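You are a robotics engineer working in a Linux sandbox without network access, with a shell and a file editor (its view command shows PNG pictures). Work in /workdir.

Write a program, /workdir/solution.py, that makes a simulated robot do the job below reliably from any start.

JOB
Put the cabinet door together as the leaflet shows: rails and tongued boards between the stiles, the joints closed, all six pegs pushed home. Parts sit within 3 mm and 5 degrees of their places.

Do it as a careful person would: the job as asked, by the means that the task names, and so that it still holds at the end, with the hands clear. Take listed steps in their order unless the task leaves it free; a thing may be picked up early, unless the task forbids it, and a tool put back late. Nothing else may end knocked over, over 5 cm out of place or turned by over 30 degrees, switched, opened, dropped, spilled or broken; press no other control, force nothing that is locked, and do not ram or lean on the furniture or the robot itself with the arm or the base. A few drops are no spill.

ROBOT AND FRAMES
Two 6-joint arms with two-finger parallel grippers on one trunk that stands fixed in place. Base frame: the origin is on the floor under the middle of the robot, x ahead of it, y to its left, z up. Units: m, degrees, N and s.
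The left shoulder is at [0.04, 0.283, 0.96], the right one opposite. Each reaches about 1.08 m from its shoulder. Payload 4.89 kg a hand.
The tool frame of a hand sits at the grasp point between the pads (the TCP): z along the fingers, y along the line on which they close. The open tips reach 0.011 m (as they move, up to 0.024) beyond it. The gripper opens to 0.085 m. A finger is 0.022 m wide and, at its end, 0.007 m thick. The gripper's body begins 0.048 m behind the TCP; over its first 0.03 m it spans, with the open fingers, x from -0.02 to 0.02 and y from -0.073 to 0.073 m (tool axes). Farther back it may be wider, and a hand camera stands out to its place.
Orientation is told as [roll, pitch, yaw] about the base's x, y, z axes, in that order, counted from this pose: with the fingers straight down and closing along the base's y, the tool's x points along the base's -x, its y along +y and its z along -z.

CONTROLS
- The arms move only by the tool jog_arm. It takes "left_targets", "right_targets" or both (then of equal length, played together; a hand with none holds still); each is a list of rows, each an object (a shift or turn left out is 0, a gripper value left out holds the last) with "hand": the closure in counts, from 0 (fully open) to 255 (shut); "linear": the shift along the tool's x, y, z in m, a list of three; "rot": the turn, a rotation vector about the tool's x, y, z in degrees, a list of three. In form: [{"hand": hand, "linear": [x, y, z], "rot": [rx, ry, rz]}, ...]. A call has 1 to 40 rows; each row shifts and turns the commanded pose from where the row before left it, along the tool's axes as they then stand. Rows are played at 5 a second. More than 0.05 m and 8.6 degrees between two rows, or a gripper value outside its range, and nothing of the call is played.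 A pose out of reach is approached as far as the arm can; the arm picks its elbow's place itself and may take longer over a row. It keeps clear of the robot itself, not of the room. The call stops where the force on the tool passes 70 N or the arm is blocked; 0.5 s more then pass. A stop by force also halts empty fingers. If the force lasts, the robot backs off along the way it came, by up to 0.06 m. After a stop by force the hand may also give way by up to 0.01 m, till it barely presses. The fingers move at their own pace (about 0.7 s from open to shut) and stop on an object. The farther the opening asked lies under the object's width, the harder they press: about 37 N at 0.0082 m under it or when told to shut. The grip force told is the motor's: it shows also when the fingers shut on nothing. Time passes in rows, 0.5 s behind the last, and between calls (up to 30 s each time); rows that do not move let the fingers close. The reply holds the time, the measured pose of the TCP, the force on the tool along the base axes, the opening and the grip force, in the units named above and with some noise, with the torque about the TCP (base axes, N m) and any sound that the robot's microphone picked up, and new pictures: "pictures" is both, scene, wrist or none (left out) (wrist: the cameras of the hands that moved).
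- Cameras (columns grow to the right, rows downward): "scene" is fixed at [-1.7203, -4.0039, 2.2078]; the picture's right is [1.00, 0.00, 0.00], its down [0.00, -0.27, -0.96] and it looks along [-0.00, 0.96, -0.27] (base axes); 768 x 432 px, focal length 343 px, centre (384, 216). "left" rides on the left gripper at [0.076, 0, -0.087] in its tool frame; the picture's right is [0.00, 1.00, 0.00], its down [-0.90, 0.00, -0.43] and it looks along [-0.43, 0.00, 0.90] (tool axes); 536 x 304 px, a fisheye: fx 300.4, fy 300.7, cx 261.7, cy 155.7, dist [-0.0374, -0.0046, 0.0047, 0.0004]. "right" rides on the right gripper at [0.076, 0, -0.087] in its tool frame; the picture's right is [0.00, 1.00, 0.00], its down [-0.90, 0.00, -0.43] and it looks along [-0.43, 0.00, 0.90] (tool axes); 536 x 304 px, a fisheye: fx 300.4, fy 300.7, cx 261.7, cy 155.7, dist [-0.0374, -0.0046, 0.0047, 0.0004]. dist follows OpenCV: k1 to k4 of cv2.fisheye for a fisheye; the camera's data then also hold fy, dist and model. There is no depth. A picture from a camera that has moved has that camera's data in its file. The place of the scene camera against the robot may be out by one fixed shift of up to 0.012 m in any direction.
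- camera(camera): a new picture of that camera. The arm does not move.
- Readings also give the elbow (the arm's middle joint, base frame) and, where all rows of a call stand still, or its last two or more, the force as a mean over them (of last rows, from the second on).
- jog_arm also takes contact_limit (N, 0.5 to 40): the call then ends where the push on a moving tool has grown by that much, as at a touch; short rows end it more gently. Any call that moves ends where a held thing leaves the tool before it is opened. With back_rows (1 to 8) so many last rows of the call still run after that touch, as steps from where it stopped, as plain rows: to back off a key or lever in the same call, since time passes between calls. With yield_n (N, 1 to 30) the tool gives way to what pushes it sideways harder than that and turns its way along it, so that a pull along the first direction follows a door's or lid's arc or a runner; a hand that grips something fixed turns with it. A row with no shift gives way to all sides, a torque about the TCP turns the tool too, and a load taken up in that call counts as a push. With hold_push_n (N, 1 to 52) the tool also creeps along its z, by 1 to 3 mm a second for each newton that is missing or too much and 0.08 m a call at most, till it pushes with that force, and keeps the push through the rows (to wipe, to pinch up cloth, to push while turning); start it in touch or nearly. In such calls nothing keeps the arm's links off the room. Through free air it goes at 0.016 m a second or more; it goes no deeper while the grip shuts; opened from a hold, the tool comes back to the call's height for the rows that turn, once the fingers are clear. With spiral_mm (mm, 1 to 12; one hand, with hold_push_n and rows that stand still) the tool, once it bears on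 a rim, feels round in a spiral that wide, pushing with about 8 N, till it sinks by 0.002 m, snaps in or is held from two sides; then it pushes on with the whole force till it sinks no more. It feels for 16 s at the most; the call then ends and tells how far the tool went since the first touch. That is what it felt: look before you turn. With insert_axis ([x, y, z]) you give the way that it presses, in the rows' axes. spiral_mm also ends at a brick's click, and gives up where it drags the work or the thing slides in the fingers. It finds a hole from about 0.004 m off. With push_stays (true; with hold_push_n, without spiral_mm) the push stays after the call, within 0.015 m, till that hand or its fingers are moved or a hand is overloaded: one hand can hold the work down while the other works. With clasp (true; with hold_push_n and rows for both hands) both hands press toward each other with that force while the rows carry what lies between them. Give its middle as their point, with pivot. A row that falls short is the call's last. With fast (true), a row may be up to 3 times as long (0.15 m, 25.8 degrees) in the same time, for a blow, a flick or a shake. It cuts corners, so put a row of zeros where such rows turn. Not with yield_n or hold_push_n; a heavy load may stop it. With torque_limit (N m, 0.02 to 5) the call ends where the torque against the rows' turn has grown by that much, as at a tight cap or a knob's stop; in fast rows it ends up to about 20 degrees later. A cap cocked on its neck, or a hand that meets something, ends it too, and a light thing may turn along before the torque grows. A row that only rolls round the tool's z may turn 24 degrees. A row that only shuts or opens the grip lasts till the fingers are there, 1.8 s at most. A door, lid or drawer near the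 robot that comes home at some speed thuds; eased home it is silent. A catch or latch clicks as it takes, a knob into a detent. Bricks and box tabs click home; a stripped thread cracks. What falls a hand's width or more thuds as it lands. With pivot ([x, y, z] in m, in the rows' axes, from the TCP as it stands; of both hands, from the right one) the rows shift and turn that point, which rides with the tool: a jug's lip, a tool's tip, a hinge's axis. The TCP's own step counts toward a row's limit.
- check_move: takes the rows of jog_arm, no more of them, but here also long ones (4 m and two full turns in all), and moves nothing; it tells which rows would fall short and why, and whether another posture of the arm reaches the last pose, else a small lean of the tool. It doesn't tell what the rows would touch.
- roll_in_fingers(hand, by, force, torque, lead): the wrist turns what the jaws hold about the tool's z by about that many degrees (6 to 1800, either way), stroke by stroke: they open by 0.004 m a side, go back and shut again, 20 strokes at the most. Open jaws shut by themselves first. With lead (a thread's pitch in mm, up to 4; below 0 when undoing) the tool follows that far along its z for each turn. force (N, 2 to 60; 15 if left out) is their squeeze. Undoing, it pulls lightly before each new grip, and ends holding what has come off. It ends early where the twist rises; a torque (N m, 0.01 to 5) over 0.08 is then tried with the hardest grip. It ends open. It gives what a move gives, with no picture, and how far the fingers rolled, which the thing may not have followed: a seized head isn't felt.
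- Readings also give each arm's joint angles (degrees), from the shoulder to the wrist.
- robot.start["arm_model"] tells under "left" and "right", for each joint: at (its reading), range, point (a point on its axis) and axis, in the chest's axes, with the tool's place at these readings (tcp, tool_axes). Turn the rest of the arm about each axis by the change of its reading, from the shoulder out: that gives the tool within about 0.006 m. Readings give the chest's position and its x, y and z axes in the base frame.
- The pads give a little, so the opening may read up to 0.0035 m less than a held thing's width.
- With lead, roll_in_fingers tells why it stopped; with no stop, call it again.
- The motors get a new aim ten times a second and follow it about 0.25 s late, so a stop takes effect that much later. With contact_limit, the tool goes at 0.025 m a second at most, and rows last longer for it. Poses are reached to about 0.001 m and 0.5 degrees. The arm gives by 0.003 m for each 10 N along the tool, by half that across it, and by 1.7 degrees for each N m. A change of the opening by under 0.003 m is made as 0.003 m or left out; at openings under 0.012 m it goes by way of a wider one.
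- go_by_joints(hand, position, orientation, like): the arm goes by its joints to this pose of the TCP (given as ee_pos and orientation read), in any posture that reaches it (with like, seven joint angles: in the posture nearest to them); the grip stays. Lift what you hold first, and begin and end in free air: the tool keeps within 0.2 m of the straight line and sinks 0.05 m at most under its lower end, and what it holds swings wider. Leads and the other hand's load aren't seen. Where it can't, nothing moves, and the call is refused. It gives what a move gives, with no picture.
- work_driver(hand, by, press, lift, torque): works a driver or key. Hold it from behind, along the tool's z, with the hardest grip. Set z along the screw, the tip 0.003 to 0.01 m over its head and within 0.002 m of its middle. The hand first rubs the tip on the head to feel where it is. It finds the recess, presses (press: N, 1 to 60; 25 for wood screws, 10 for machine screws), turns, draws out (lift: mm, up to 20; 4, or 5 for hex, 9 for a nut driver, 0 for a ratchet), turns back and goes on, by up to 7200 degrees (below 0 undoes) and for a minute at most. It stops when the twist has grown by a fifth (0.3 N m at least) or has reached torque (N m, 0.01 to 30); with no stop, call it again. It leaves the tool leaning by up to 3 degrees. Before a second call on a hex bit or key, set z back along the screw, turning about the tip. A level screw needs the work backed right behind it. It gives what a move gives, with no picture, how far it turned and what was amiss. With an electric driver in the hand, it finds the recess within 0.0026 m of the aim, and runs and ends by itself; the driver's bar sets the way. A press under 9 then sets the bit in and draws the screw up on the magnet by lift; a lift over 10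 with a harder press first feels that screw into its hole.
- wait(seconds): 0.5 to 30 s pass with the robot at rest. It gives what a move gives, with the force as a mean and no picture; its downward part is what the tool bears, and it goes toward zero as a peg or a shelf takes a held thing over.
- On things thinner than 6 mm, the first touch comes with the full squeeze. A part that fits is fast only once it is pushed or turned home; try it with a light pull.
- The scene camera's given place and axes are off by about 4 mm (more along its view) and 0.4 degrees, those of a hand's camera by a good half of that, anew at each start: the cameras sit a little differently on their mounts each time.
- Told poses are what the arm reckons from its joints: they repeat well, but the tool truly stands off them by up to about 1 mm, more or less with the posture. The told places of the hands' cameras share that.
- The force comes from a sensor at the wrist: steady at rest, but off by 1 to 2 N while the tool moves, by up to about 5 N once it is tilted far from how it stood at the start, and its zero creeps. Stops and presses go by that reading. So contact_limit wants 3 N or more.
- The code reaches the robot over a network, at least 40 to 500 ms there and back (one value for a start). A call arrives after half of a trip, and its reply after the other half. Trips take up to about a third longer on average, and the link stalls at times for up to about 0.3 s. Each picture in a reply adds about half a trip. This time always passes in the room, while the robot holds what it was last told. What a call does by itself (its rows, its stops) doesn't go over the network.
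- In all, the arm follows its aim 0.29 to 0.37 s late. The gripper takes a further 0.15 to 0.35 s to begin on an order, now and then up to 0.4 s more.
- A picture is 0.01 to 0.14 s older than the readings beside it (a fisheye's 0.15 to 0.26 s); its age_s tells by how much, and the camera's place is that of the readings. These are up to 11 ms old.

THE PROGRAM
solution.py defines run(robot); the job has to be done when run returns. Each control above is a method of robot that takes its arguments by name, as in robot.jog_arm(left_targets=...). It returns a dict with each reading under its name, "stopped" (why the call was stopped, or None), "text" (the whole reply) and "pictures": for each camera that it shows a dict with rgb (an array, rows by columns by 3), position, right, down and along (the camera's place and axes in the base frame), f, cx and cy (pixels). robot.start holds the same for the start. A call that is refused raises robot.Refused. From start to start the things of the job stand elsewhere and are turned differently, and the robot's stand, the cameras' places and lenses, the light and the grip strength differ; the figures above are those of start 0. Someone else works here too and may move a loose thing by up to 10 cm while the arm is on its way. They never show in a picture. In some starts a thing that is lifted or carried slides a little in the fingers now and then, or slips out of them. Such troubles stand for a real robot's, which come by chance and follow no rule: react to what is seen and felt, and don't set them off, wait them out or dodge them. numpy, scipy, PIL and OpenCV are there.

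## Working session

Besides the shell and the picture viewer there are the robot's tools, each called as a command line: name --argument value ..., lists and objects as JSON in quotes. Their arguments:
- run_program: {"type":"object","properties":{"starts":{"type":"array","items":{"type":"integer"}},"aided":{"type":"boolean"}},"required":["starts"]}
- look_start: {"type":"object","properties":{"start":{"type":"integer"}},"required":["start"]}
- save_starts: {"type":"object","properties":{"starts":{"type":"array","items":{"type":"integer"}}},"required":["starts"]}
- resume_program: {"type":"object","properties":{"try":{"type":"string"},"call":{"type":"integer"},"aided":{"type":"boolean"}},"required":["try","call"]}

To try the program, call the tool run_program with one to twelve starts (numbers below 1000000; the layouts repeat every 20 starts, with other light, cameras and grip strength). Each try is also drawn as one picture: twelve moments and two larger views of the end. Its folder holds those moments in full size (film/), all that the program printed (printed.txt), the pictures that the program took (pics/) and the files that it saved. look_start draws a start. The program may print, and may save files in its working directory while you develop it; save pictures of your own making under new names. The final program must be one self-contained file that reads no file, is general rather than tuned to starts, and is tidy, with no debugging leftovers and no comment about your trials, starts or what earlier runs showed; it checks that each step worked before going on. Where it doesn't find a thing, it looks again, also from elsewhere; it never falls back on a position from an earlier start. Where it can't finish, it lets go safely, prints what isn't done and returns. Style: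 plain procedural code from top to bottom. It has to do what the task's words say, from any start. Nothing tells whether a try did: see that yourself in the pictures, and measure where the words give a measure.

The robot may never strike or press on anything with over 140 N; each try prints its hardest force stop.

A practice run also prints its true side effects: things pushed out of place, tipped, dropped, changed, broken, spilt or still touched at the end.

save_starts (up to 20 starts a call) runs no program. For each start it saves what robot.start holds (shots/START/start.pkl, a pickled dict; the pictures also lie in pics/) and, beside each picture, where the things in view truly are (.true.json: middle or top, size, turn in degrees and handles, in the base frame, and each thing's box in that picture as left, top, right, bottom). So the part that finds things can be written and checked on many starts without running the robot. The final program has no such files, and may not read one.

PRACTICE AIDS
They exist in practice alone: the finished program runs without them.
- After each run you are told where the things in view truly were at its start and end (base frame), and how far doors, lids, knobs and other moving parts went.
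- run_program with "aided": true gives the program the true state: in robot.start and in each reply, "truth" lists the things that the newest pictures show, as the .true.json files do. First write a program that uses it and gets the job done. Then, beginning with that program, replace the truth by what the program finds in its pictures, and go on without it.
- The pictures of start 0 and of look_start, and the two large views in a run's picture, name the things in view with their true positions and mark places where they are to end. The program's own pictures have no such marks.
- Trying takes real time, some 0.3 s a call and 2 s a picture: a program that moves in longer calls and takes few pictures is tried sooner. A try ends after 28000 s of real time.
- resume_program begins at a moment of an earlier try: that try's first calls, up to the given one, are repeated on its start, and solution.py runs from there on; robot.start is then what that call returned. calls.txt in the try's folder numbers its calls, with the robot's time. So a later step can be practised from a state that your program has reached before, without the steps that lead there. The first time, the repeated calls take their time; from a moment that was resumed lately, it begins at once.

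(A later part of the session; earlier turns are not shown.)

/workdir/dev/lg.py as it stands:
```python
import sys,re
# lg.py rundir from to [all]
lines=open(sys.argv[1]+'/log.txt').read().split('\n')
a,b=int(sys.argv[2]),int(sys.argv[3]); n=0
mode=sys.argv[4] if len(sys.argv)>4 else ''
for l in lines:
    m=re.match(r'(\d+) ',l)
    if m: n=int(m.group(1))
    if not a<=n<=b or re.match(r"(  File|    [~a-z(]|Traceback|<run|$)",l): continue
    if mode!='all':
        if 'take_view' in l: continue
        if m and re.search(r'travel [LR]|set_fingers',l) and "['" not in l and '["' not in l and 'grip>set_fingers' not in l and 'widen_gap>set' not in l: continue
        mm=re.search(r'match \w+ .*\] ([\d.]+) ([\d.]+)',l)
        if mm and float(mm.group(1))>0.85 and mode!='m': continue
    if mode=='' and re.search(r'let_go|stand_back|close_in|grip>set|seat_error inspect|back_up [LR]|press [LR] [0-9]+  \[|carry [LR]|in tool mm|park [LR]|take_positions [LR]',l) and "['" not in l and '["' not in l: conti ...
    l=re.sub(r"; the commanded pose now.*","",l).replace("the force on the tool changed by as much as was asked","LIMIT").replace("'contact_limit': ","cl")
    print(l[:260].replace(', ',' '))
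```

```bash
cd /workdir && wc -l src/*.py dev/*.py && cat dev/build.py dev/wrap.py dev/l.sh dev/sm.sh && ls runs | tail -15
```

```text
   235 src/00_head.py
   233 src/10_arm.py
   214 src/20_vision.py
   102 src/30_route.py
   197 src/40_find.py
   252 src/50_handle.py
   346 src/60_fit.py
   139 src/70_pegs.py
    77 src/90_run.py
    21 dev/at.py
    39 dev/base0.py
    11 dev/build.py
    18 dev/cam0.py
    19 dev/door.py
    11 dev/e1.py
    18 dev/e2.py
    20 dev/e3.py
    22 dev/e_meet.py
    12 dev/e_survey.py
    12 dev/ed.py
    25 dev/ev.py
    24 dev/kin.py
    17 dev/lg.py
    49 dev/lib.py
    15 dev/mont.py
    21 dev/mosaic0.py
    48 dev/plan_test.py
    22 dev/survey.py
    18 dev/t1.py
   138 dev/wrap.py
  2375 total
import sys,glob,base64,re
# build.py final | dev [experiment.py] [state.bin]
src=''.join(open(f).read() for f in sorted(glob.glob('/workdir/src/*.py')))
if sys.argv[1]!='final':
    src+=open('/workdir/dev/wrap.py').read()
    for a in sys.argv[2:]:
        if a.endswith('.py'): src+='\n'+open(a).read()
        else: src+=f"\n_BLOB={base64.b64encode(open(a,'rb').read())!r}\n_AT={int(re.search(r'state_([0-9]+)',a).group(1))}\n"
compile(src,'solution.py','exec')
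open('/workdir/solution.py','w').write(src)
print(len(src.splitlines()),'lines')


# ======== dev wrapper ========
import pickle as _pk, traceback as _tb, sys as _sys, time as _time, zlib as _z, base64 as _b64
np.set_printoptions(precision=4, suppress=True, linewidth=220)
_LOG = open("log.txt", "w")
_N = [0]
def _log(*a):
    print(*a, file=_LOG); _LOG.flush()
def _stack():
    f, names = _sys._getframe(2), []
    while f:
        if f.f_code.co_filename == _stack.__code__.co_filename and not f.f_code.co_name.startswith(("_", "<")) and f.f_code.co_name not in ("run", "move", "go", "call"):
            names.append(f.f_code.co_name)
        f = f.f_back
    return ">".join(names[::-1][-4:])
_KIND = {'plain door stile':'plain stile','knobbed door stile':'knobbed stile','door rail':'rail','tongued board':'board','peg block':'peg block'}
_TRUTH = []
def _things(r):
    t = r.get("truth")
    return (t["things"] if isinstance(t, dict) else t) or []
def _terr(part):
    c = [t for t in _TRUTH if _KIND.get(t["name"]) == part.kind]
    if not c: return None
    t = min(c, key=lambda t: np.linalg.norm(part.pose[:2] - t["centre"][:2]))
    yaw = np.radians(t["yaw"] + {'plain stile':180,'rail':90,'board':90}.get(part.kind, 0))
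    e = relative([*t["centre"][:2], yaw], part.pose)
    return "(%.1f %.1f %.1f)" % (e[0]*1000, e[1]*1000, np.degrees(wrap(e[2], 2*np.pi if "stile" in part.kind else np.pi)))
class _Proxy:
    def __init__(s, r): s.r = r; s.start = r.start; s.Refused = r.Refused
    def __getattr__(s, name):
        def call(**k):
            _N[0] += 1
            opts = {a: b for a, b in k.items() if not a.endswith("_targets")}
            try:
                r = getattr(s.r, name)(**k)
            except s.r.Refused as e:
                _log(_N[0], _stack(), name, "REFUSED", e); raise
            if name == "camera":
                _TRUTH[:] = _things(r)
                _log(_N[0], _stack(), "camera", k["camera"])
                return r
            hs = [a[:-8] for a in k if a.endswith("_targets")] or [k.get("hand", "left")]
            notes = [l[:230] for l in r["text"].split("\n") if l.strip() and not l.startswith(("time", "left_", "right_", "chest", "right joints", "left joints", "head"))]
            h = hs[0]; o = OTHER[h]
            if h + "_ee_pos" in r:
                _log(_N[0], f"t={r['time']:.0f}", _stack(), h[0].upper(), len(k.get(h + "_targets", [])), opts or "", r[h + "_ee_pos"], r[h + "_orientation"], "F", r[h + "_contact_force"], "w", r[h + "_gripper_width"], ("g%.0f" % r[h + "_gripper_force"]) if abs(r[h + "_gripper_force"]) > 1 else "",
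                     ("oF", r[o + "_contact_force"], r[o + "_ee_pos"][2]) if np.linalg.norm(r[o + "_contact_force"]) > 4 else "", notes or "")
            else:
                _log(_N[0], _stack(), name, notes)
            return r
        return call
_match0 = match
def match(views, part, others):
    out = _match0(views, part, others)
    if _sys._getframe(1).f_code.co_name not in ("search", "relocate") or out[0] > 0.75:
        _log("     match", _sys._getframe(1).f_code.co_name, part.kind, np.round([part.pose[0], part.pose[1], np.degrees(wrap(part.pose[2]))], 4).tolist(), "%.2f %.2f" % out, _terr(part) or "")
    return out
_init0 = Trouble.__init__
def _tinit(s, *a):
    _log("  !! TROUBLE", _stack(), *a); _init0(s, *a)
Trouble.__init__ = _tinit
def _save(name):
    d = {k: v for k, v in vars(S).items() if k not in ("robot",)}
    d["reading"] = {k: v for k, v in S.reading.items() if k not in ("pictures", "truth")}
    ids = {}
    def enc(v):
        if isinstance(v, Part): return ("__part__", ids.setdefault(id(v), len(ids)), dict(vars(v)))
        if type(v) is list: return [enc(x) for x in v]
        return v
    open(f"state_{_N[0]:04d}_{name}.bin", "wb").write(_z.compress(_pk.dumps({k: enc(v) for k, v in d.items()})))
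    _log("== saved", name, _N[0])
def _load(robot, blob, n):
    made = {}
    def dec(v):
        if type(v) is tuple and len(v) == 3 and type(v[0]) is str and v[0] == "__part__": return made.setdefault(v[1], Part(**v[2]))
        if type(v) is list: return [dec(x) for x in v]
        return v
    for k, v in _pk.loads(_z.decompress(_b64.b64decode(blob))).items(): setattr(S, k, dec(v))
    S.robot = robot; _N[0] = n; S.backing = getattr(S, 'backing', None); S.slots = getattr(S, 'slots', list(SLOTS))
    for p in S.parts:
        if p is not S.door: p.boxes = boxes_of(p.kind); p.points, p.normals = outline_of(p.kind)
_run0 = run
def run(robot):
    t = _time.time()
    if "_BLOB" in globals(): _resume()
    try:
        (_main if "_main" in globals() else _run0)(_Proxy(robot))
    except Exception:
        _log(_tb.format_exc()); print(_tb.format_exc()[-200:])
    print("calls", _N[0], "real", round(_time.time() - t))
_se0 = seat_error
def seat_error(part, seat):
    e = _se0(part, seat)
    if _sys._getframe(1).f_code.co_name == "fit_part": _log("     seat_error", _sys._getframe(1).f_code.co_name, part.kind, seat[0], "side %.1f out %.1f turn %.2f" % (e[0]*1000, e[1]*1000, np.degrees(e[2])))
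    return e
_rel0 = relocate
def relocate(views, part, poses):
    _rel0(views, part, poses)
    sh = _match0(views, part, known_parts())[0]
    if sh <= 0.75: _log("     relocate weak", part.kind, "%.2f" % sh, _terr(part) or "")
    if part is S.door and len(parts_of("rail")) == 0 and not part.lost:
        st = new_part("plain stile", part.pose); rails = [new_part("rail", compose(st.pose, s)) for s in SEATS["rail"]]
        fit(views, [st], rails); o = []
        for r, s in zip(rails, SEATS["rail"]):
            fit(views, [r], [st] + parts_of("knobbed stile"), reaches=(0.004, 0.003, 0.002, 0.002)); e = relative(part.pose, r.pose) - s
            o.append("%.1f/%.1f" % ((e[0] - 0.076 * e[2]) * 1000, e[1] * 1000))
        _log("     tenons", *o, "door", np.round(relative(S.site, part.pose) * [1000, 1000, 57.3], 1))
_carry0 = carry
def carry(part, plan):
    _carry0(part, plan)
    e = relative(plan.goal, part.pose) * [1000, 1000, 57.3]
    if np.abs(e).max() > 2: _log("     LAID OFF", part.kind, np.round(e, 1))
_grip0 = grip
def grip(part, plan, alone=True):
    _grip0(part, plan, alone); g = S.held[plan.hand].grasp
    d = np.linalg.inv(plan.grasp) @ g
    _log("     grip", part.kind, plan.hand, "in tool mm", np.round(d[:3, 3] * 1000, 1), "deg", np.round(Rotation.from_matrix(d[:3, :3]).as_rotvec(degrees=True), 2))
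    return g
_att0 = attempt
def attempt(step, *details):
    if _N[0] > _SAVED[0] and not any(S.held.values()): _save(step.__name__ + "_" + (str(details[0]).split()[0].strip("(,") if details else "")); _SAVED[0] = _N[0]
    return _att0(step, *details)
_SAVED = [0]
_pp0 = press_peg
def press_peg(hole, f):
    d = _pp0(hole, f); _log("     peg depth %.1f" % (d * 1000), "shift", S.pegs[hole] * 1000); return d
_pr0 = probe
def probe(hand, frame):
    d = _pr0(hand, frame); _log("     probe %.1f" % (d * 1000)); return d
def print(*a, **k):
    import builtins
    if k or "trying again" not in str(a[0]): builtins.print(*a, **k)
def _resume():
    _b, _s, _c = begin, survey, choose_site
    def b(robot): _load(robot, _BLOB, _AT); S.holes = getattr(S, "holes", list(PEG_HOLES)); S.pegs = getattr(S, "pegs", {}); _SAVED[0] = _AT
    globals().update(begin=b, survey=lambda: None, choose_site=lambda: None)
    if len(_pk.loads(_z.decompress(_b64.b64decode(_BLOB)))["steps"]) < 8: globals().update(lay_stile=lambda: None)
#!/bin/bash
# l.sh run from to [mode]
python3 dev/lg.py runs/$1 $2 $3 ${4:-m} | grep -v -E "tenons|travel>follow [LR].*w [0-9.]+ *$|park>" | sed -E 's/(assemble|attempt|fit_part|set_peg|take_for_sliding)>//g; s/grip>grip/grip/; s/press_peg>press_peg/press_peg/; s/ t=[0-9]+//; s/seat_error fit_part//; s/ +/ /g' | cut -c1-${W:-170}
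#!/bin/bash
# sm.sh run [extra-pattern]
grep -E "TROUBLE|saved|seat_error|LAID|weak|Error${2:+|$2}" runs/$1/log.txt | sed "s/seat_error fit_part//; s/attempt>//; s/fit_part>//; s/; the commanded.*//; s/'contact_limit': //; s/the force on the tool changed by as much as was asked/LIMIT/; s/stopped in row/stop/; s/the held thing left the tool/LEFT/" | tr -d ',' | cut -c1-${W:-200}
031_start1
032_start1
033_start100
033_start102
033_start104
033_start107
033_start112
033_start113
033_start114
033_start115
033_start116
033_start117
033_start118
033_start119
034_start117
```

```bash
cd /workdir && cat src/00_head.py src/10_arm.py
```

```text
"""Assembles the cabinet door: stile, three rails, four boards, knobbed stile, six pegs.

The hand cameras find the parts by fitting their known outlines to the pictures. The door
is built flat at the bench's near edge: one hand backs it up while the other presses.

A part's pose is (x, y, yaw) on the bench, followed by (lift, pitch, roll) if it has fallen on
to other parts. Its own x runs along its length, and the groove of a stile faces its own +y.
A pose of a tool is a 4 x 4 frame. Units: m, radians and N.
"""
import contextlib
import functools
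import itertools
from dataclasses import dataclass, replace
from types import SimpleNamespace

import cv2
import numpy as np
from scipy.ndimage import gaussian_filter1d, map_coordinates
from scipy.spatial.transform import Rotation

UP = np.array([0.0, 0.0, 1.0])
DEGREE = np.pi / 180
HANDS = ("left", "right")
SIDE = {"left": 1, "right": -1}
OTHER = {"left": "right", "right": "left"}

# Length, width and height of the parts, and their details.
SIZE = {
    "plain stile": (0.352, 0.044, 0.022),
    "knobbed stile": (0.352, 0.044, 0.022),
    "peg block": (0.228, 0.048, 0.020),
    "rail": (0.180, 0.044, 0.022),
    "board": (0.136, 0.051, 0.0155),
    "peg": (0.036, 0.010, 0.010),
}
COUNT = {"plain stile": 1, "knobbed stile": 1, "peg block": 1, "rail": 3, "board": 4, "peg": 0}
JOINTS = (-0.148, 0.0, 0.148)
HOLE_Y, HOLE_RADIUS = 0.006, 0.0053
KNOB = (0.074, -0.003, 0.045)
SHOULDER, TENON_HOLE, TENON_WIDTH, TENON_TOP, TENON_TIP = 0.060, 0.076, 0.030, 0.0155, 0.0135
SLOTS = (-0.095, -0.057, -0.019, 0.019, 0.057, 0.095)
PEG_LENGTH, PEG_WIDTH, PEG_TOP_IN_BLOCK = *SIZE["peg"][:2], 0.046

# What the program knows at the moment; filled in by run().
S = SimpleNamespace()


class Trouble(Exception):
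    """A step did not work out."""


@dataclass(eq=False)
class Part:
    """A loose part, or the plain stile with all that has been joined to it.

    offset is the pose in the door's frame of a part that has entered the door but is not yet home.
    """
    kind: str
    pose: np.ndarray
    boxes: list
    points: np.ndarray
    normals: np.ndarray
    lost: bool = False
    offset: np.ndarray = None


# ---------------------------------------------------------------- geometry

def wrap(angle, period=2 * np.pi):
    return (angle + period / 2) % period - period / 2


def heading(angle):
    return np.stack([np.cos(angle), np.sin(angle), 0 * angle], -1)


def bearing(vector):
    return np.arctan2(vector[..., 1], vector[..., 0])


def turn(angle):
    c, s = np.cos(angle), np.sin(angle)
    return np.array([[c, -s, 0], [s, c, 0], [0, 0, 1.0]])


def placement(pose):
    """The origin and the axes of a part in this pose."""
    if len(pose) == 3:
        return np.array([pose[0], pose[1], S.bench]), turn(pose[2])
    x, y, yaw, lift, pitch, roll = pose
    return np.array([x, y, S.bench + lift]), Rotation.from_euler("xyz", [roll, pitch, yaw]).as_matrix()


def to_world(pose, points):
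    """Points of a part in the base frame."""
    origin, axes = placement(pose)
    return np.asarray(points, float) @ axes.T + origin


def to_local(pose, points):
    origin, axes = placement(pose)
    return (np.asarray(points, float) - origin) @ axes


def compose(pose, offset):
    x, y, _ = to_world(pose, [offset[0], offset[1], 0])
    return np.array([x, y, pose[2] + offset[2]])


def relative(pose, other):
    x, y, _ = to_local(pose[:3], [other[0], other[1], 0])
    return np.array([x, y, wrap(other[2] - pose[2])])


def centre_of(part):
    return to_world(part.pose[:3], [0, 0, 0])


def propped(part):
    return len(part.pose) > 3


def box_corners(box):
    return np.array(list(itertools.product(*zip(*box))))


def box_points(box, spacing):
    ticks = [np.linspace(low, high, int(np.ceil((high - low) / spacing)) + 1) for low, high in zip(*box)]
    return np.stack(np.meshgrid(*ticks), -1).reshape(-1, 3)


def grown(box, along, across):
    return tuple(np.add(corner, [sign * along, sign * across, 0]) for corner, sign in zip(box, (-1, 1)))


def corners_of(part):
    return to_world(part.pose, np.concatenate([box_corners(box) for box in part.boxes]))


def covered(parts, points):
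    """Which points lie, seen from above, on one of these parts."""
    inside = np.zeros(np.shape(points)[:-1], bool)
    for part in parts:
        local = to_local(part.pose, points)[..., :2]
        for low, high in part.boxes:
            inside |= ((local > low[:2]) & (local < high[:2])).all(-1)
    return inside


# ---------------------------------------------------------------- parts

def post(x, y, radius, height):
    return (x - radius, y - radius, 0), (x + radius, y + radius, height)


def boxes_of(kind):
    """The solid of a part as boxes (low corner, high corner) in its own frame."""
    length, width, height = SIZE[kind]
    if kind in ("rail", "board"):
        end = TENON_WIDTH if kind == "rail" else width
        return [((-SHOULDER, -width / 2, 0), (SHOULDER, width / 2, height)),
                ((-length / 2, -end / 2, 0), (length / 2, end / 2, TENON_TIP))]
    boxes = [((-length / 2, -width / 2, 0), (length / 2, width / 2, height))]
    if kind == "knobbed stile":
        boxes.append(post(KNOB[0], KNOB[1], 0.014, 0.048))
    if kind == "peg block":
        boxes += [post(x, 0, 0.006, PEG_TOP_IN_BLOCK) for x in SLOTS]
    return boxes


def holes_of(kind):
    if kind.endswith("stile"):
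        return np.array([(x, HOLE_Y, SIZE[kind][2]) for x in JOINTS])
    if kind == "rail":
        return np.array([(x, 0, TENON_TOP) for x in (-TENON_HOLE, TENON_HOLE)])
    return np.zeros((0, 3))


def outline_of(kind):
    """Points on the top edges of a part, and at each the direction from light to dark."""
    length, width, height = SIZE[kind]
    x, y, t = length / 2, width / 2, TENON_WIDTH / 2
    if kind == "rail":
        lines = [((SHOULDER, y), (-SHOULDER, y), height), ((x, -t), (x, t), TENON_TIP),
                 ((x, t), (SHOULDER, t), TENON_TOP), ((SHOULDER, -t), (x, -t), TENON_TOP),
                 ((SHOULDER, t), (SHOULDER, y), height), ((SHOULDER, -y), (SHOULDER, -t), height)]
    elif kind == "board":
        lines = [((SHOULDER, y), (-SHOULDER, y), height), ((x, -y), (x, y), TENON_TIP)]
    else:
        lines = [((x, y), (-x, y), height), ((x, -y), (x, y), height)]
    points, normals = [], []
    for (a, b, z), sign in itertools.product(lines, (1, -1)):
        a, b = sign * np.array(a), sign * np.array(b)
        span = np.linalg.norm(b - a)
        along = (b - a) / span
        for s in np.linspace(0.0025, span - 0.0025, max(2, int(span / (0.004 if span > 0.06 else 0.002)))):
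            points.append([*(a + along * s), z])
            normals.append([along[1], -along[0], 0])
    for hole, angle in itertools.product(holes_of(kind), np.arange(16) * np.pi / 8):
        points.append(hole + HOLE_RADIUS * heading(angle))
        normals.append(-heading(angle))
    return np.array(points), np.array(normals)


def new_part(kind, pose):
    return Part(kind, np.array(pose, float), boxes_of(kind), *outline_of(kind))


def parts_of(kind):
    return [part for part in S.parts if part.kind == kind]


def parts_but(*others):
    return [part for part in S.parts if part not in others]


def known_parts(without=None):
    return [part for part in S.parts if not part.lost and part is not without]


def move_along():
    """A part that has entered the door goes where the door goes."""
    for part in S.parts:
        if part.offset is not None:
            part.pose, part.lost = compose(S.door.pose, part.offset), S.door.lost


def exposed(part, others):
    """Which points of a part's outline lie neither on nor right beside the others. A hole in its top always shows."""
    points = to_world(part.pose, part.points)
    dark = to_world(part.pose, part.points + 0.0045 * part.normals)
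    holes = covered([part], dark) & (part.points[:, 2] > TENON_TOP + 0.001)
    return holes | ~(covered(others, points) | covered(others, dark))


# ---------------------------------------------------------------- arms

FINGERS_DOWN = np.diag([-1.0, 1.0, -1.0])
ARM_BASE = {hand: np.array([0.06, 0.42 * SIDE[hand], 0.96]) for hand in HANDS}
CAMERA = np.array([0.076, 0, -0.087])
OPEN, SHUT = 0.0853, 0.0
OPENINGS = (0, 0.0089, 0.0111, 0.0181, 0.032, 0.045, 0.0522, 0.0583, 0.0684, 0.0724, 0.0853)
CLOSURES = (255, 230, 220, 200, 160, 120, 100, 80, 50, 40, 0)
FINGER_HALF = 0.011
LANDING_ERROR = np.diag([0.0003] * 3 + [0.15 * DEGREE] * 3) ** 2


def finger_reach(width):
    """How far the finger tips stand beyond the TCP at an opening."""
    return np.interp(width, [0.018, 0.032, 0.044, 0.052, 0.068, 0.085], [0.024, 0.0233, 0.0219, 0.0206, 0.0168, 0.011])


def finger_boxes(width):
    """The fingers and their links as boxes in the tool frame."""
    tip, half, boxes = finger_reach(width), width / 2, []
    for low, high in (((-FINGER_HALF, half, tip - 0.015), (FINGER_HALF, half + 0.008, tip)),
                      ((-FINGER_HALF, half, tip - 0.038), (FINGER_HALF, half + 0.015, tip - 0.015)),
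                      ((-0.018, half - 0.006, tip - 0.06), (0.018, half + 0.031, tip - 0.038)),
                      ((-0.02, half - 0.006, -0.078), (0.02, half + 0.032, tip - 0.052))):
        boxes += [(low, high), ((low[0], -high[1], low[2]), (high[0], -low[1], high[2]))]
    return boxes


@functools.lru_cache
def hand_points(width):
    """Points all over the fingers, the gripper's body and the camera."""
    body = [((-0.02, -0.036, -0.078), (0.02, 0.036, -0.046)), ((-0.045, -0.065, -0.24), (0.045, 0.065, -0.078)),
            ((0.04, -0.025, -0.125), (0.098, 0.025, -0.074))]
    return np.concatenate([box_points(box, 0.012) for box in finger_boxes(width)] + [box_points(box, 0.024) for box in body])


def make_frame(position, axes):
    frame = np.eye(4)
    frame[:3, :3], frame[:3, 3] = axes, position
    return frame


def part_frame(pose):
    return make_frame(*placement(pose))


def tool_frame(position, yaw, ahead=0.0, aside=0.0):
    """A pose of the tool whose fingers lean away from its camera (ahead) and to its left (aside)."""
    return make_frame(position, turn(yaw) @ Rotation.from_rotvec([aside, -ahead, 0]).as_matrix() @ FINGERS_DOWN)


def leaning_frame(yaw, lean, toward):
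    """A pose of the tool at the origin whose fingers lean toward a bearing."""
    return tool_frame(np.zeros(3), yaw, lean * np.cos(toward - yaw), lean * np.sin(toward - yaw))


def tip_pose(point, yaw, lean, toward):
    """The pose of the tool at which the lowest spot of the shut finger tips is at this point."""
    frame = leaning_frame(yaw, lean, toward)
    points = transform(frame, hand_points(SHUT))
    return shifted(frame, point - points[points[:, 2] < points[:, 2].min() + 0.001].mean(0))


def shifted(frames, shift):
    frames = np.array(frames)
    frames[..., :3, 3] += shift
    return frames


def transform(frames, points):
    return points @ np.swapaxes(frames[..., :3, :3], -1, -2) + frames[..., None, :3, 3]


def posture(hand, frames):
    """The arm's bearing, its stretch, the height of its first wrist joint and the roll of its last."""
    wrist = frames[..., :3, 3] - 0.242 * frames[..., :3, 2] - ARM_BASE[hand]
    swing = bearing(wrist) + SIDE[hand] * np.arcsin(0.134 / np.maximum(np.linalg.norm(wrist[..., :2], axis=-1), 0.134))
    link = np.cross(frames[..., :3, 2], heading(swing + np.pi / 2))
    link /= np.linalg.norm(link, axis=-1, keepdims=True)
    wrist = wrist - 0.1 * link
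    stretch = np.hypot(np.sum(wrist * heading(swing), -1), wrist[..., 2])
    roll = np.arctan2(np.sum(link * frames[..., :3, 1], -1), -np.sum(link * frames[..., :3, 0], -1))
    return swing, stretch, wrist[..., 2] + ARM_BASE[hand][2], roll


def slack(hand, frames):
    """How far the arm stays from its limits at these poses; below 0 is out of reach."""
    _, stretch, height, roll = posture(hand, frames)
    return np.min([0.808 - stretch, stretch - 0.22, height - S.bench - 0.115, 0.2 * (165 * DEGREE - np.abs(roll))], axis=0)


def arm_balls(hand, frame):
    """Balls (x, y, z, radius) that fill an arm whose tool is at this pose."""
    swing, stretch, height, _ = posture(hand, frame)
    base, inward, (x, _, z, tcp) = ARM_BASE[hand], -SIDE[hand] * heading(swing + np.pi / 2), frame[:3].T
    rise = np.arcsin(np.clip((height - base[2]) / stretch, -1, 1))
    bend = np.arccos(np.clip((0.425 ** 2 + stretch ** 2 - 0.392 ** 2) / (2 * 0.425 * stretch), -1, 1))
    wrist, elbow = (base + length * (np.cos(angle) * heading(swing) + np.sin(angle) * UP)
                    for length, angle in ((stretch, rise), (0.425, rise + bend)))
    links = [(base + 0.138 * inward, elbow + 0.138 * inward, 0.088), (elbow + 0.138 * inward, elbow, 0.07),
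             (elbow, wrist, 0.06), (wrist, wrist + 0.134 * inward, 0.053), (wrist + 0.134 * inward, tcp - 0.242 * z, 0.056),
             (tcp - 0.242 * z, tcp - 0.05 * z, 0.054), (tcp - 0.1 * z, tcp - 0.1 * z + 0.076 * x, 0.025)]
    return np.concatenate([np.linspace([*a, radius], [*b, radius], 10) for a, b, radius in links])


def arm_gap(hand, frames, other_frames):
    """The least room between the two arms, each at any of its poses."""
    a, b = (np.concatenate([arm_balls(h, frame) for frame in poses]) for h, poses in ((hand, frames), (OTHER[hand], other_frames)))
    return (np.linalg.norm(a[:, None, :3] - b[:, :3], axis=-1) - a[:, None, 3] - b[:, 3]).min()


def tool_numbers(hand, frame):
    """Position, yaw and leans as tool_frame takes them, with the yaw counted as the wrist turns."""
    x, y, z = frame[:3, 2]
    level = np.hypot(x, y) + 1e-12
    lean = np.array([x, y, 0]) / level * np.arctan2(level, -z)
    yaw = bearing(-Rotation.from_rotvec(np.cross(lean, -UP)).apply(frame[:3, 0]))
    swing, _, _, roll = posture(hand, frame)
    return np.array([*frame[:3, 3], swing - roll + wrap(yaw - swing + roll), *(lean @ turn(yaw))[:2]])


def line(hand, start, end, step=0.04):
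    """Poses in even steps from after start up to end."""
    a, b = tool_numbers(hand, start), tool_numbers(hand, end)
    count = max(np.linalg.norm((b - a)[:3]) / step, np.linalg.norm((b - a)[3:]) / (7 * DEGREE), 1)
    return [tool_frame(numbers[:3], *numbers[3:]) for numbers in np.linspace(a, b, int(np.ceil(count)) + 1)[1:]]


def tool_pose(hand):
    axes = Rotation.from_euler("xyz", S.reading[hand + "_orientation"], degrees=True).as_matrix() @ FINGERS_DOWN
    return make_frame(S.reading[hand + "_ee_pos"], axes)


def tool_force(hand):
    return np.array(S.reading[hand + "_contact_force"])


def opening(hand):
    return S.reading[hand + "_gripper_width"]


def take_hold(hand, part, grasp):
    """Notes that the hand holds a part. The grasp is the tool's pose in the part's frame."""
    load = np.concatenate([box_points(grown(box, 0.005, 0.005), 0.011) for box in part.boxes])
    points = np.concatenate([hand_points(SIZE[part.kind][1]), transform(np.linalg.inv(grasp), load)])
    S.held[hand], part.offset = SimpleNamespace(part=part, grasp=grasp, points=points), None


def holds(hand):
    return bool(S.held[hand]) and opening(hand) > SIZE[S.held[hand].part.kind][1] - 0.004


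def miss(hand):
    """How far the tool stands from its aim: a shift and a turn."""
    aim, pose = S.aim[hand], tool_pose(hand)
    return np.concatenate([pose[:3, 3] - aim[:3, 3], Rotation.from_matrix(pose[:3, :3] @ aim[:3, :3].T).as_rotvec()])


def reset_aim(hand):
    S.aim[hand] = tool_pose(hand)
    S.doubt[hand] = 20 * LANDING_ERROR, S.aim[hand][:3, 3]


def refine_aim(hand):
    """Rows count from the commanded pose. Averaging the landings in free air tells where that really is."""
    (doubt, place), aim = S.doubt[hand], S.aim[hand]
    lever = np.eye(6)
    lever[:3, 3:] = np.cross(aim[:3, 3] - place, np.eye(3))
    doubt = lever @ doubt @ lever.T + 0.02 * LANDING_ERROR
    gain = doubt @ np.linalg.inv(doubt + LANDING_ERROR)
    change = gain @ miss(hand)
    S.aim[hand] = make_frame(aim[:3, 3] + change[:3], Rotation.from_rotvec(change[3:]).as_matrix() @ aim[:3, :3])
    S.doubt[hand] = doubt - gain @ doubt, aim[:3, 3]


def move(hand, frames, width=None, **options):
    """Plays the poses as rows, and tells whether the tool got to the last one without a stop."""
    closure = {} if width is None else {"hand": int(round(np.interp(width, OPENINGS, CLOSURES)))}
    for first in range(0, len(frames), 40):
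        rows, aim = [], S.aim[hand]
        for frame in frames[first:first + 40]:
            step, aim = np.linalg.inv(aim) @ frame, frame
            rot = Rotation.from_matrix(step[:3, :3]).as_rotvec(degrees=True)
            rows.append({"linear": step[:3, 3].round(7).tolist(), "rot": rot.round(5).tolist(), **closure})
        S.reading = S.robot.jog_arm(**{hand + "_targets": rows}, **options)
        drift = 0.004 + 0.02 * np.linalg.norm((aim - S.aim[hand])[:3, 3])
        S.aim[hand], S.scene = aim, aim[:3, 3] * [1, 1, 0] + S.bench * UP
        if S.reading["stopped"]:
            other_aim = S.aim[OTHER[hand]]
            for each in HANDS:
                reset_aim(each)
            harmless = "left the tool" in S.reading["stopped"] and (holds(hand) or not S.held[hand])
            return harmless and resume(hand, other_aim, frames[first:], width, **options)
        give, off = np.linalg.norm(tool_force(hand)), miss(hand)
        if np.linalg.norm(off[:3]) > drift + 0.0006 * give or np.linalg.norm(off[3:]) > (2.5 + 0.15 * give) * DEGREE:
            reset_aim(hand)
            return False
    return True


def resume(hand, other_aim, frames, width, **options):
    """Goes on with a move that ended only because empty fingers came off something they had been touching.

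    Any stop lets both arms go slack, so the other hand first takes up its push again.
    """
    if np.linalg.norm((other_aim - S.aim[OTHER[hand]])[:3, 3]) > 0.0025:
        go(OTHER[hand], other_aim, 0.004)
    nearest = np.argmin([np.linalg.norm((frame - S.aim[hand])[:3]) for frame in frames])
    return move(hand, line(hand, S.aim[hand], frames[nearest], 0.006) + list(frames[nearest + 1:]), width, **options)


def go(hand, target, step=0.04, width=None, **options):
    """A straight move."""
    return move(hand, line(hand, S.aim[hand], target, step), width, **options)


def land(hand, frame):
    """Makes up for the error with which the tool has come to a pose in free air."""
    reset_aim(hand)
    if np.linalg.norm((S.aim[hand] - frame)[:3, 3]) > 0.0004:
        go(hand, frame)


def set_fingers(hand, width):
    move(hand, [S.aim[hand]], width)


def touch_down(hand, frame):
    """Lowers the tool gently on to what it should meet near this pose, and tells whether it met it."""
    return not move(hand, line(hand, S.aim[hand], shifted(frame, 0.008 * UP), 0.005)
                    + line(hand, shifted(frame, 0.008 * UP), shifted(frame, -0.009 * UP), 0.0012), contact_limit=4)
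```

```bash
cd /workdir && cat src/20_vision.py src/30_route.py
```

```text
# ---------------------------------------------------------------- pictures

# Weights of the colours: wood is lighter than the bench, and yellower, which shows also in the hand's own shadow.
WOOD_LIGHT, WOOD_TINT = np.float32([0.35, 0.85, -0.2]), np.float32([-0.3, 1, -0.7])


def make_view(picture, hand, frame, width):
    """A hand camera's picture with all that the fitting needs."""
    rgb = picture["rgb"].astype(np.float32)
    u, _, v = np.linalg.svd([picture["right"], picture["down"], picture["along"]])
    view = SimpleNamespace(hand=hand, rgb=rgb, light=cv2.GaussianBlur(np.maximum(rgb @ WOOD_LIGHT, 0), (0, 0), 0.6),
                           told_position=np.array(picture["position"]), told_axes=u @ v, dist=picture["dist"],
                           focal=np.array([picture["f"], picture["fy"]]), centre=np.array([picture["cx"], picture["cy"]]))
    view.tint = np.log(cv2.GaussianBlur(rgb, (0, 0), 1.3) + 12) @ WOOD_TINT
    correct_view(view)
    hidden = np.zeros(rgb.shape[:2], np.uint8)
    for box in finger_boxes(width):
        pixels = project(view, transform(frame, box_corners(box)))
        cv2.fillConvexPoly(hidden, cv2.convexHull(np.round(pixels).astype(np.int32)), 1)
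    view.clear = 1 - cv2.dilate(hidden, np.ones((13, 13), np.uint8))
    view.clear[:2] = view.clear[-2:] = view.clear[:, :2] = view.clear[:, -2:] = 0
    return view


def correct_view(view):
    """Applies the measured error of the camera's mount: a shift and a turn in its own axes."""
    mount = S.mount[view.hand]
    view.position = view.told_position + mount[:3] @ view.told_axes
    view.axes = Rotation.from_rotvec(mount[3:]).as_matrix().T @ view.told_axes


def project(view, points):
    local = (points - view.position) @ view.axes.T
    radius = np.hypot(local[..., 0], local[..., 1]) + 1e-12
    angle = np.minimum(np.arctan2(radius, local[..., 2]), 1.5)
    k, square = view.dist, angle ** 2
    bent = angle * (1 + square * (k[0] + square * (k[1] + square * (k[2] + square * k[3]))))
    return local[..., :2] * (bent / radius)[..., None] * view.focal + view.centre


def sample(image, pixels, order=1):
    return map_coordinates(image, [pixels[..., 1], pixels[..., 0]], order=order, mode="nearest")


def in_sight(view, points, parts=()):
    """Which points are in the picture and hidden neither by the fingers nor by these parts."""
    seen = sample(view.clear, project(view, points), 0) > 0
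    for part in parts:
        start = to_local(part.pose, points)
        ray = to_local(part.pose, view.position) - start
        ray[np.abs(ray) < 1e-9] = 1e-9
        for low, high in part.boxes:
            a, b = (np.array(low) - start) / ray, (np.array(high) - start) / ray
            enter, leave = np.minimum(a, b).max(-1), np.maximum(a, b).min(-1)
            seen &= (leave < np.maximum(enter, 0.004)) | (enter > 1)
    return seen


def visible_outline(view, part, others):
    """The points and normals of a part's outline at which a view should show an edge."""
    near = [p for p in others if p is not part and np.linalg.norm(p.pose[:2] - part.pose[:2]) < 0.4]
    points, normals = to_world(part.pose, part.points), part.normals @ placement(part.pose)[1].T
    steep = view.position[2] - S.bench > 0.35 * np.linalg.norm(points - view.position, axis=1)
    keep = steep & in_sight(view, points) & exposed(part, near)
    for out in (-0.003, 0, 0.003):
        keep[keep] = in_sight(view, (points + out * normals)[keep] + 0.0003 * UP, near + [part])
    return points[keep], normals[keep]


def find_edges(view, points, normals, reach):
    """Looks for edges within reach of these outline points.

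    Gives how far each edge is off (pixels), how that changes as the point moves,
    and whether an edge was found at all.
    """
    pixels = project(view, points)
    slopes = np.stack([(project(view, points + 1e-5 * axis) - pixels) / 1e-5 for axis in np.eye(3)], -1)
    along = np.einsum("nij,nj->ni", slopes, np.cross(UP, normals))
    across = along[:, ::-1] * [1, -1] / np.linalg.norm(along, axis=1, keepdims=True)
    scale = np.einsum("ni,nij,nj->n", across, slopes, normals)
    across *= np.sign(scale)[:, None]
    limit = np.clip(np.abs(scale) * reach, 1.5, 14)
    steps = np.arange(-34, 35) * 0.5
    light, tint = (sample(image, pixels[:, None] + steps[:, None] * across[:, None]) for image in (view.light, view.tint))
    light_falls, tint_falls = (-2 * gaussian_filter1d(profile, 1.2, axis=1, order=1) for profile in (light, tint))
    skyline = (np.sum((view.position - points) * normals, 1) < 0.01) & (light.min(1) > 0.15 * light.max(1))
    falls = np.maximum(light_falls, 0) + 6 * skyline[:, None] * tint_falls * (light + 26)
    peaks = (falls >= np.roll(falls, 1, 1)) & (falls > np.roll(falls, -1, 1)) & (np.abs(steps) <= limit[:, None])
    best = np.argmax(falls * peaks * (1 - 0.5 * (steps / limit[:, None]) ** 2), axis=1).clip(1, len(steps) - 2)
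    rows = np.arange(len(points))
    before, peak, after = (falls[rows, best + i] for i in (-1, 0, 1))
    offsets = steps[best] + 0.25 * (before - after) / np.minimum(before - 2 * peak + after, -1e-6)
    found = peaks[rows, best] & (peak > (0.038 + 0.017 * skyline) * (light[rows, best] + 26))
    return offsets, np.einsum("ni,nij->nj", across, slopes), found


def fit(views, parts, others=(), calibrate=False, reaches=(0.007, 0.004, 0.002, 0.002)):
    """Moves the parts' poses onto the edges in the pictures.

    With calibrate, the errors of the camera mounts are fitted as well.
    """
    columns = np.cumsum([0] + [len(part.pose) for part in parts] + [6, 6])
    stiffness = np.concatenate([[1e5, 1e5, 1e3, 1e5, 1e3, 1e2][:len(part.pose)] for part in parts] + [np.full(12, 1e6)])
    for reach in reaches:
        blocks = []
        for view, (i, part) in itertools.product(views, enumerate(parts)):
            points, normals = visible_outline(view, part, [*parts, *others])
            offsets, slopes, found = find_edges(view, points, normals, reach)
            points, offsets, slopes = points[found], offsets[found], slopes[found]
            origin, axes = placement(part.pose)
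            rows, turning = np.zeros((len(points), columns[-1])), np.cross(points - origin, slopes)
            effects = [slopes[:, :2], turning[:, 2], slopes[:, 2], turning @ heading(part.pose[2] + np.pi / 2), turning @ axes[:, 0]]
            rows[:, columns[i]:columns[i + 1]] = np.column_stack(effects)[:, :len(part.pose)]
            if calibrate:
                k = columns[len(parts) + HANDS.index(view.hand)]
                rows[:, k:k + 3] = -slopes @ view.axes.T
                rows[:, k + 3:k + 6] = -np.cross(points - view.position, slopes) @ view.axes.T
            blocks.append((rows, offsets))
        rows, offsets = (np.concatenate(block) for block in zip(*blocks))
        pull, step = np.zeros(columns[-1]), np.zeros(columns[-1])
        if calibrate:
            pull[-12:] = -np.concatenate([S.mount[hand] for hand in HANDS])
        for spread in np.geomspace(reach * 700, 0.4, 5):
            weighted = rows.T / (1 + ((offsets - rows @ step) / spread) ** 2)
            step = np.linalg.solve(weighted @ rows + np.diag(stiffness), weighted @ offsets + stiffness * pull)
        for i, part in enumerate(parts):
            part.pose = part.pose + step[columns[i]:columns[i + 1]]
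        if calibrate:
            for hand, change in zip(HANDS, step[-12:].reshape(2, 6)):
                S.mount[hand] = S.mount[hand] + change
            for view in views:
                correct_view(view)


def match(views, part, others):
    """How well the pictures bear out a part's pose, along and across it (0 to 1), and how much of it they show."""
    hits, totals, most = np.zeros(2), np.zeros(2), 0
    for view in views:
        points, normals = visible_outline(view, part, others)
        offsets, slopes, found = find_edges(view, points, normals, 0.002)
        near = np.abs(offsets) < np.maximum(1.0, 0.0014 * np.abs(np.sum(slopes * normals, 1)))
        way = np.abs(normals @ turn(part.pose[2]))[:, :2] > 0.7
        hits, totals, most = hits + way[found & near].sum(0), totals + way.sum(0), max(most, len(points))
    shares = [hit / total for hit, total in zip(hits, totals) if total >= 8]
    return min(shares, default=0.0), most / len(part.points) * (len(shares) == 2)


def shade(views, part, spots):
    """How bright spots on a part are against its top, or NaN where no view shows them."""
    points = to_world(part.pose, np.reshape(spots, (-1, 3)))
    top = to_world(part.pose, part.points - 0.004 * part.normals)
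    shades = np.full(len(points), np.nan)
    for view in sorted(views, key=lambda v: -np.linalg.norm(v.position[:2] - part.pose[:2])):
        shown = top[in_sight(view, top)]
        if len(shown) > 20:
            light = sample(view.light, project(view, points)) / np.median(sample(view.light, project(view, shown)))
            shades = np.where(in_sight(view, points), light, shades)
    return shades


def plane_grid(centre, half, step, height):
    ticks = np.arange(-half, half, step)
    return np.stack(np.broadcast_arrays(centre[0] + ticks[None], centre[1] + ticks[:, None], S.bench + height), -1)


def rectified(view, image, grid):
    """A picture laid onto a level grid, and how much each cell counts."""
    u, v = np.moveaxis(project(view, grid).astype(np.float32), -1, 0)
    clear = cv2.remap(view.clear, u, v, cv2.INTER_NEAREST)
    distance = np.linalg.norm(grid - view.position, axis=-1)
    weight = cv2.erode(clear, np.ones((5, 5), np.uint8)) * ((view.position[2] - grid[..., 2]) / distance ** 2) ** 4
    return cv2.remap(image, u, v, cv2.INTER_LINEAR, borderMode=cv2.BORDER_REPLICATE), weight.astype(np.float32)


def mosaic(views, grid):
    """The logarithm of the colours on a level grid, or NaN where no view shows it."""
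    colours, total = np.zeros(grid.shape), np.zeros(grid.shape[:2])
    for view in views:
        image, weight = rectified(view, np.log(view.rgb + 10), grid)
        colours, total = colours + image * weight[..., None] ** 2, total + weight ** 2
    return colours / np.where(total > 0, total, np.nan)[..., None]


def likely_poses(views, part, centre, radius, count):
    """The poses around a place at which the outline of a part best matches the pictures."""
    step, size = 0.0025, np.linalg.norm(part.points[:, :2], axis=1).max()
    grid = plane_grid(centre, radius + size, step, SIZE[part.kind][2] - 0.002)
    slopes, total = np.zeros((2, *grid.shape[:2]), np.float32), np.zeros(grid.shape[:2], np.float32)
    for view in views:
        image, weight = rectified(view, np.log(view.light + 10), grid)
        slope = np.array(np.gradient(cv2.GaussianBlur(image, (0, 0), 0.8))[::-1])
        slopes += weight * slope / np.sqrt((slope ** 2).sum(0) + 0.06 ** 2)
        total += weight
    slopes = [cv2.GaussianBlur(slope / (total + 1e-9), (0, 0), 0.7) for slope in slopes]
    half, lopsided = int(size / step) + 4, abs(part.points[:, 1].mean()) > 0.005
    score, best_yaw = np.full(total.shape, -1, np.float32), np.zeros(total.shape)
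    for yaw in np.arange(0, np.pi * (1 + lopsided), 0.006 / size):
        cells = np.round(part.points @ turn(yaw).T / step).astype(int) + half
        likeness = 0
        for axis, slope in enumerate(slopes):
            kernel = np.zeros((2 * half + 1, 2 * half + 1), np.float32)
            np.add.at(kernel, (cells[:, 1], cells[:, 0]), -(part.normals @ turn(yaw).T)[:, axis] / len(cells))
            likeness = likeness + cv2.filter2D(slope, -1, kernel, borderType=cv2.BORDER_CONSTANT)
        best_yaw[likeness > score] = yaw
        score = np.maximum(score, likeness)
    score[(np.linalg.norm(grid[..., :2] - centre[:2], axis=-1) > radius) | covered(known_parts(), grid)] = -1
    poses = []
    while len(poses) < count and score.max() > 0.15:
        cell = np.unravel_index(score.argmax(), score.shape)
        poses.append(np.array([*grid[cell][:2], best_yaw[cell]]))
        score[np.linalg.norm(grid[..., :2] - grid[cell][:2], axis=-1) < 0.02] = -1
    return poses


# ---------------------------------------------------------------- ways through the air

HOVER = 0.075
MAP_CORNER, MAP_SHAPE, TALL = np.array([-0.6, -1.4]), (2200, 2800), 255


def map_cells(points):
    """The cells, a millimetre wide, of the maps of the room."""
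    cells = np.clip((points[..., :2] - MAP_CORNER) * 1000, 0, np.array(MAP_SHAPE) - 1).astype(np.int32)
    return cells[..., 0], cells[..., 1]


def paint(room, points, value):
    x, y = map_cells(points)
    cv2.fillConvexPoly(room, cv2.convexHull(np.stack([y, x], -1)), value)


def height_map(parts):
    """How high (mm) these parts, and the things that don't belong to the job, stand on the bench."""
    heights = S.obstacles.copy()
    solids = [to_world(part.pose, box_corners(grown(box, 0.001, 0.001))) for part in parts for box in part.boxes]
    for corners in sorted(solids, key=lambda solid: solid[:, 2].max()):
        paint(heights, corners, round((corners[:, 2].max() - S.bench) * 1000))
    return heights


def clearance(frames, points, heights):
    """How far the lowest of these points of the tool stays above the things on the bench."""
    world = transform(frames, points)
    return (world[..., 2] - S.bench - heights[map_cells(world)] / 1000).min(-1)


def route(hand, start, end, points, heights, gap=0.025):
    """Poses that lead up, across with a gap over all things, and down; None if there is no such way.

    Where the straight way is barred, the tool makes its turn nearer to its arm.
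    """
    middle = (start[:3, 3] + end[:3, 3]) / 2
    inward = [S.hub - middle] + [(home(hand)[:3, 3] - middle) * share for share in (0.3, 0.6)]
    detours = [[make_frame(middle + way * [1, 1, 0], frame[:3, :3]) for frame in (start, end)] for way in inward]
    for detour in [[]] + detours:
        corners = [start, *detour, end]
        across = np.array([start] + [f for a, b in zip(corners, corners[1:]) for f in line(hand, a, b, 0.015)])
        level = (across[:, 2, 3] - clearance(across, points, heights)).max() + gap
        corners = [start] + [shifted(frame, max(level - frame[2, 3], 0) * UP) for frame in corners] + [end]
        frames = []
        for a, b in zip(corners, corners[1:]):
            if not np.allclose(a, b):
                frames += line(hand, a, b) + [b]
        frames.append(end)
        if level < S.bench + 0.2 and slack(hand, np.array(frames)).min() > min(slack(hand, start), 0) - 0.004:
            return frames
    return None


def home(hand):
    """Where a hand waits, out of the other's way."""
    x, y, _ = ARM_BASE[hand] + turn(S.ahead) @ [0.42, -0.05 * SIDE[hand], 0]
    return tool_frame([x, y, S.bench + 0.26], S.ahead)


def way_to(hand, target):
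    stand_back(hand)
    held = S.held[hand]
    points, heights = (held.points, height_map(parts_but(held.part))) if held else (hand_points(OPEN), height_map(S.parts))
    frames = route(hand, S.aim[hand], target, points, heights)
    if frames is None:
        raise Trouble(f"there is no way for the {hand} hand")
    return frames


def follow(hand, frames, width):
    held = S.held[hand]
    arrived = move(hand, frames, None if held else width)
    if held and not holds(hand):
        raise Trouble(f"the {held.part.kind} slipped out of the fingers")
    if not arrived:
        raise Trouble(f"the {hand} hand did not get through")
    refine_aim(hand)


def travel(hand, target, width=OPEN, alone=True):
    """Takes a hand through the air, with what it holds. The other one goes home first, unless both work together and have room."""
    frames, other = way_to(hand, target), [S.aim[OTHER[hand]]]
    if alone or arm_gap(hand, frames, other) < min(arm_gap(hand, [S.aim[hand]], other), 0.003):
        park(OTHER[hand])
    follow(hand, frames + [target], width)


def stand_back(hand):
    """If the hand stands at the door, it makes up for what it has given way, and then comes off."""
    if S.backing and S.backing.hand == hand:
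        frame, clear, S.backing = S.backing.frame, shifted(S.backing.frame, S.backing.retreat), None
        move(hand, line(hand, S.aim[hand], frame, 0.003) + [frame, frame, clear, clear]
             + line(hand, clear, shifted(clear, HOVER * UP), 0.025))


def park(hand):
    if np.linalg.norm((S.aim[hand] - home(hand))[:3, 3]) > 0.03:
        follow(hand, way_to(hand, home(hand)), OPEN)
```

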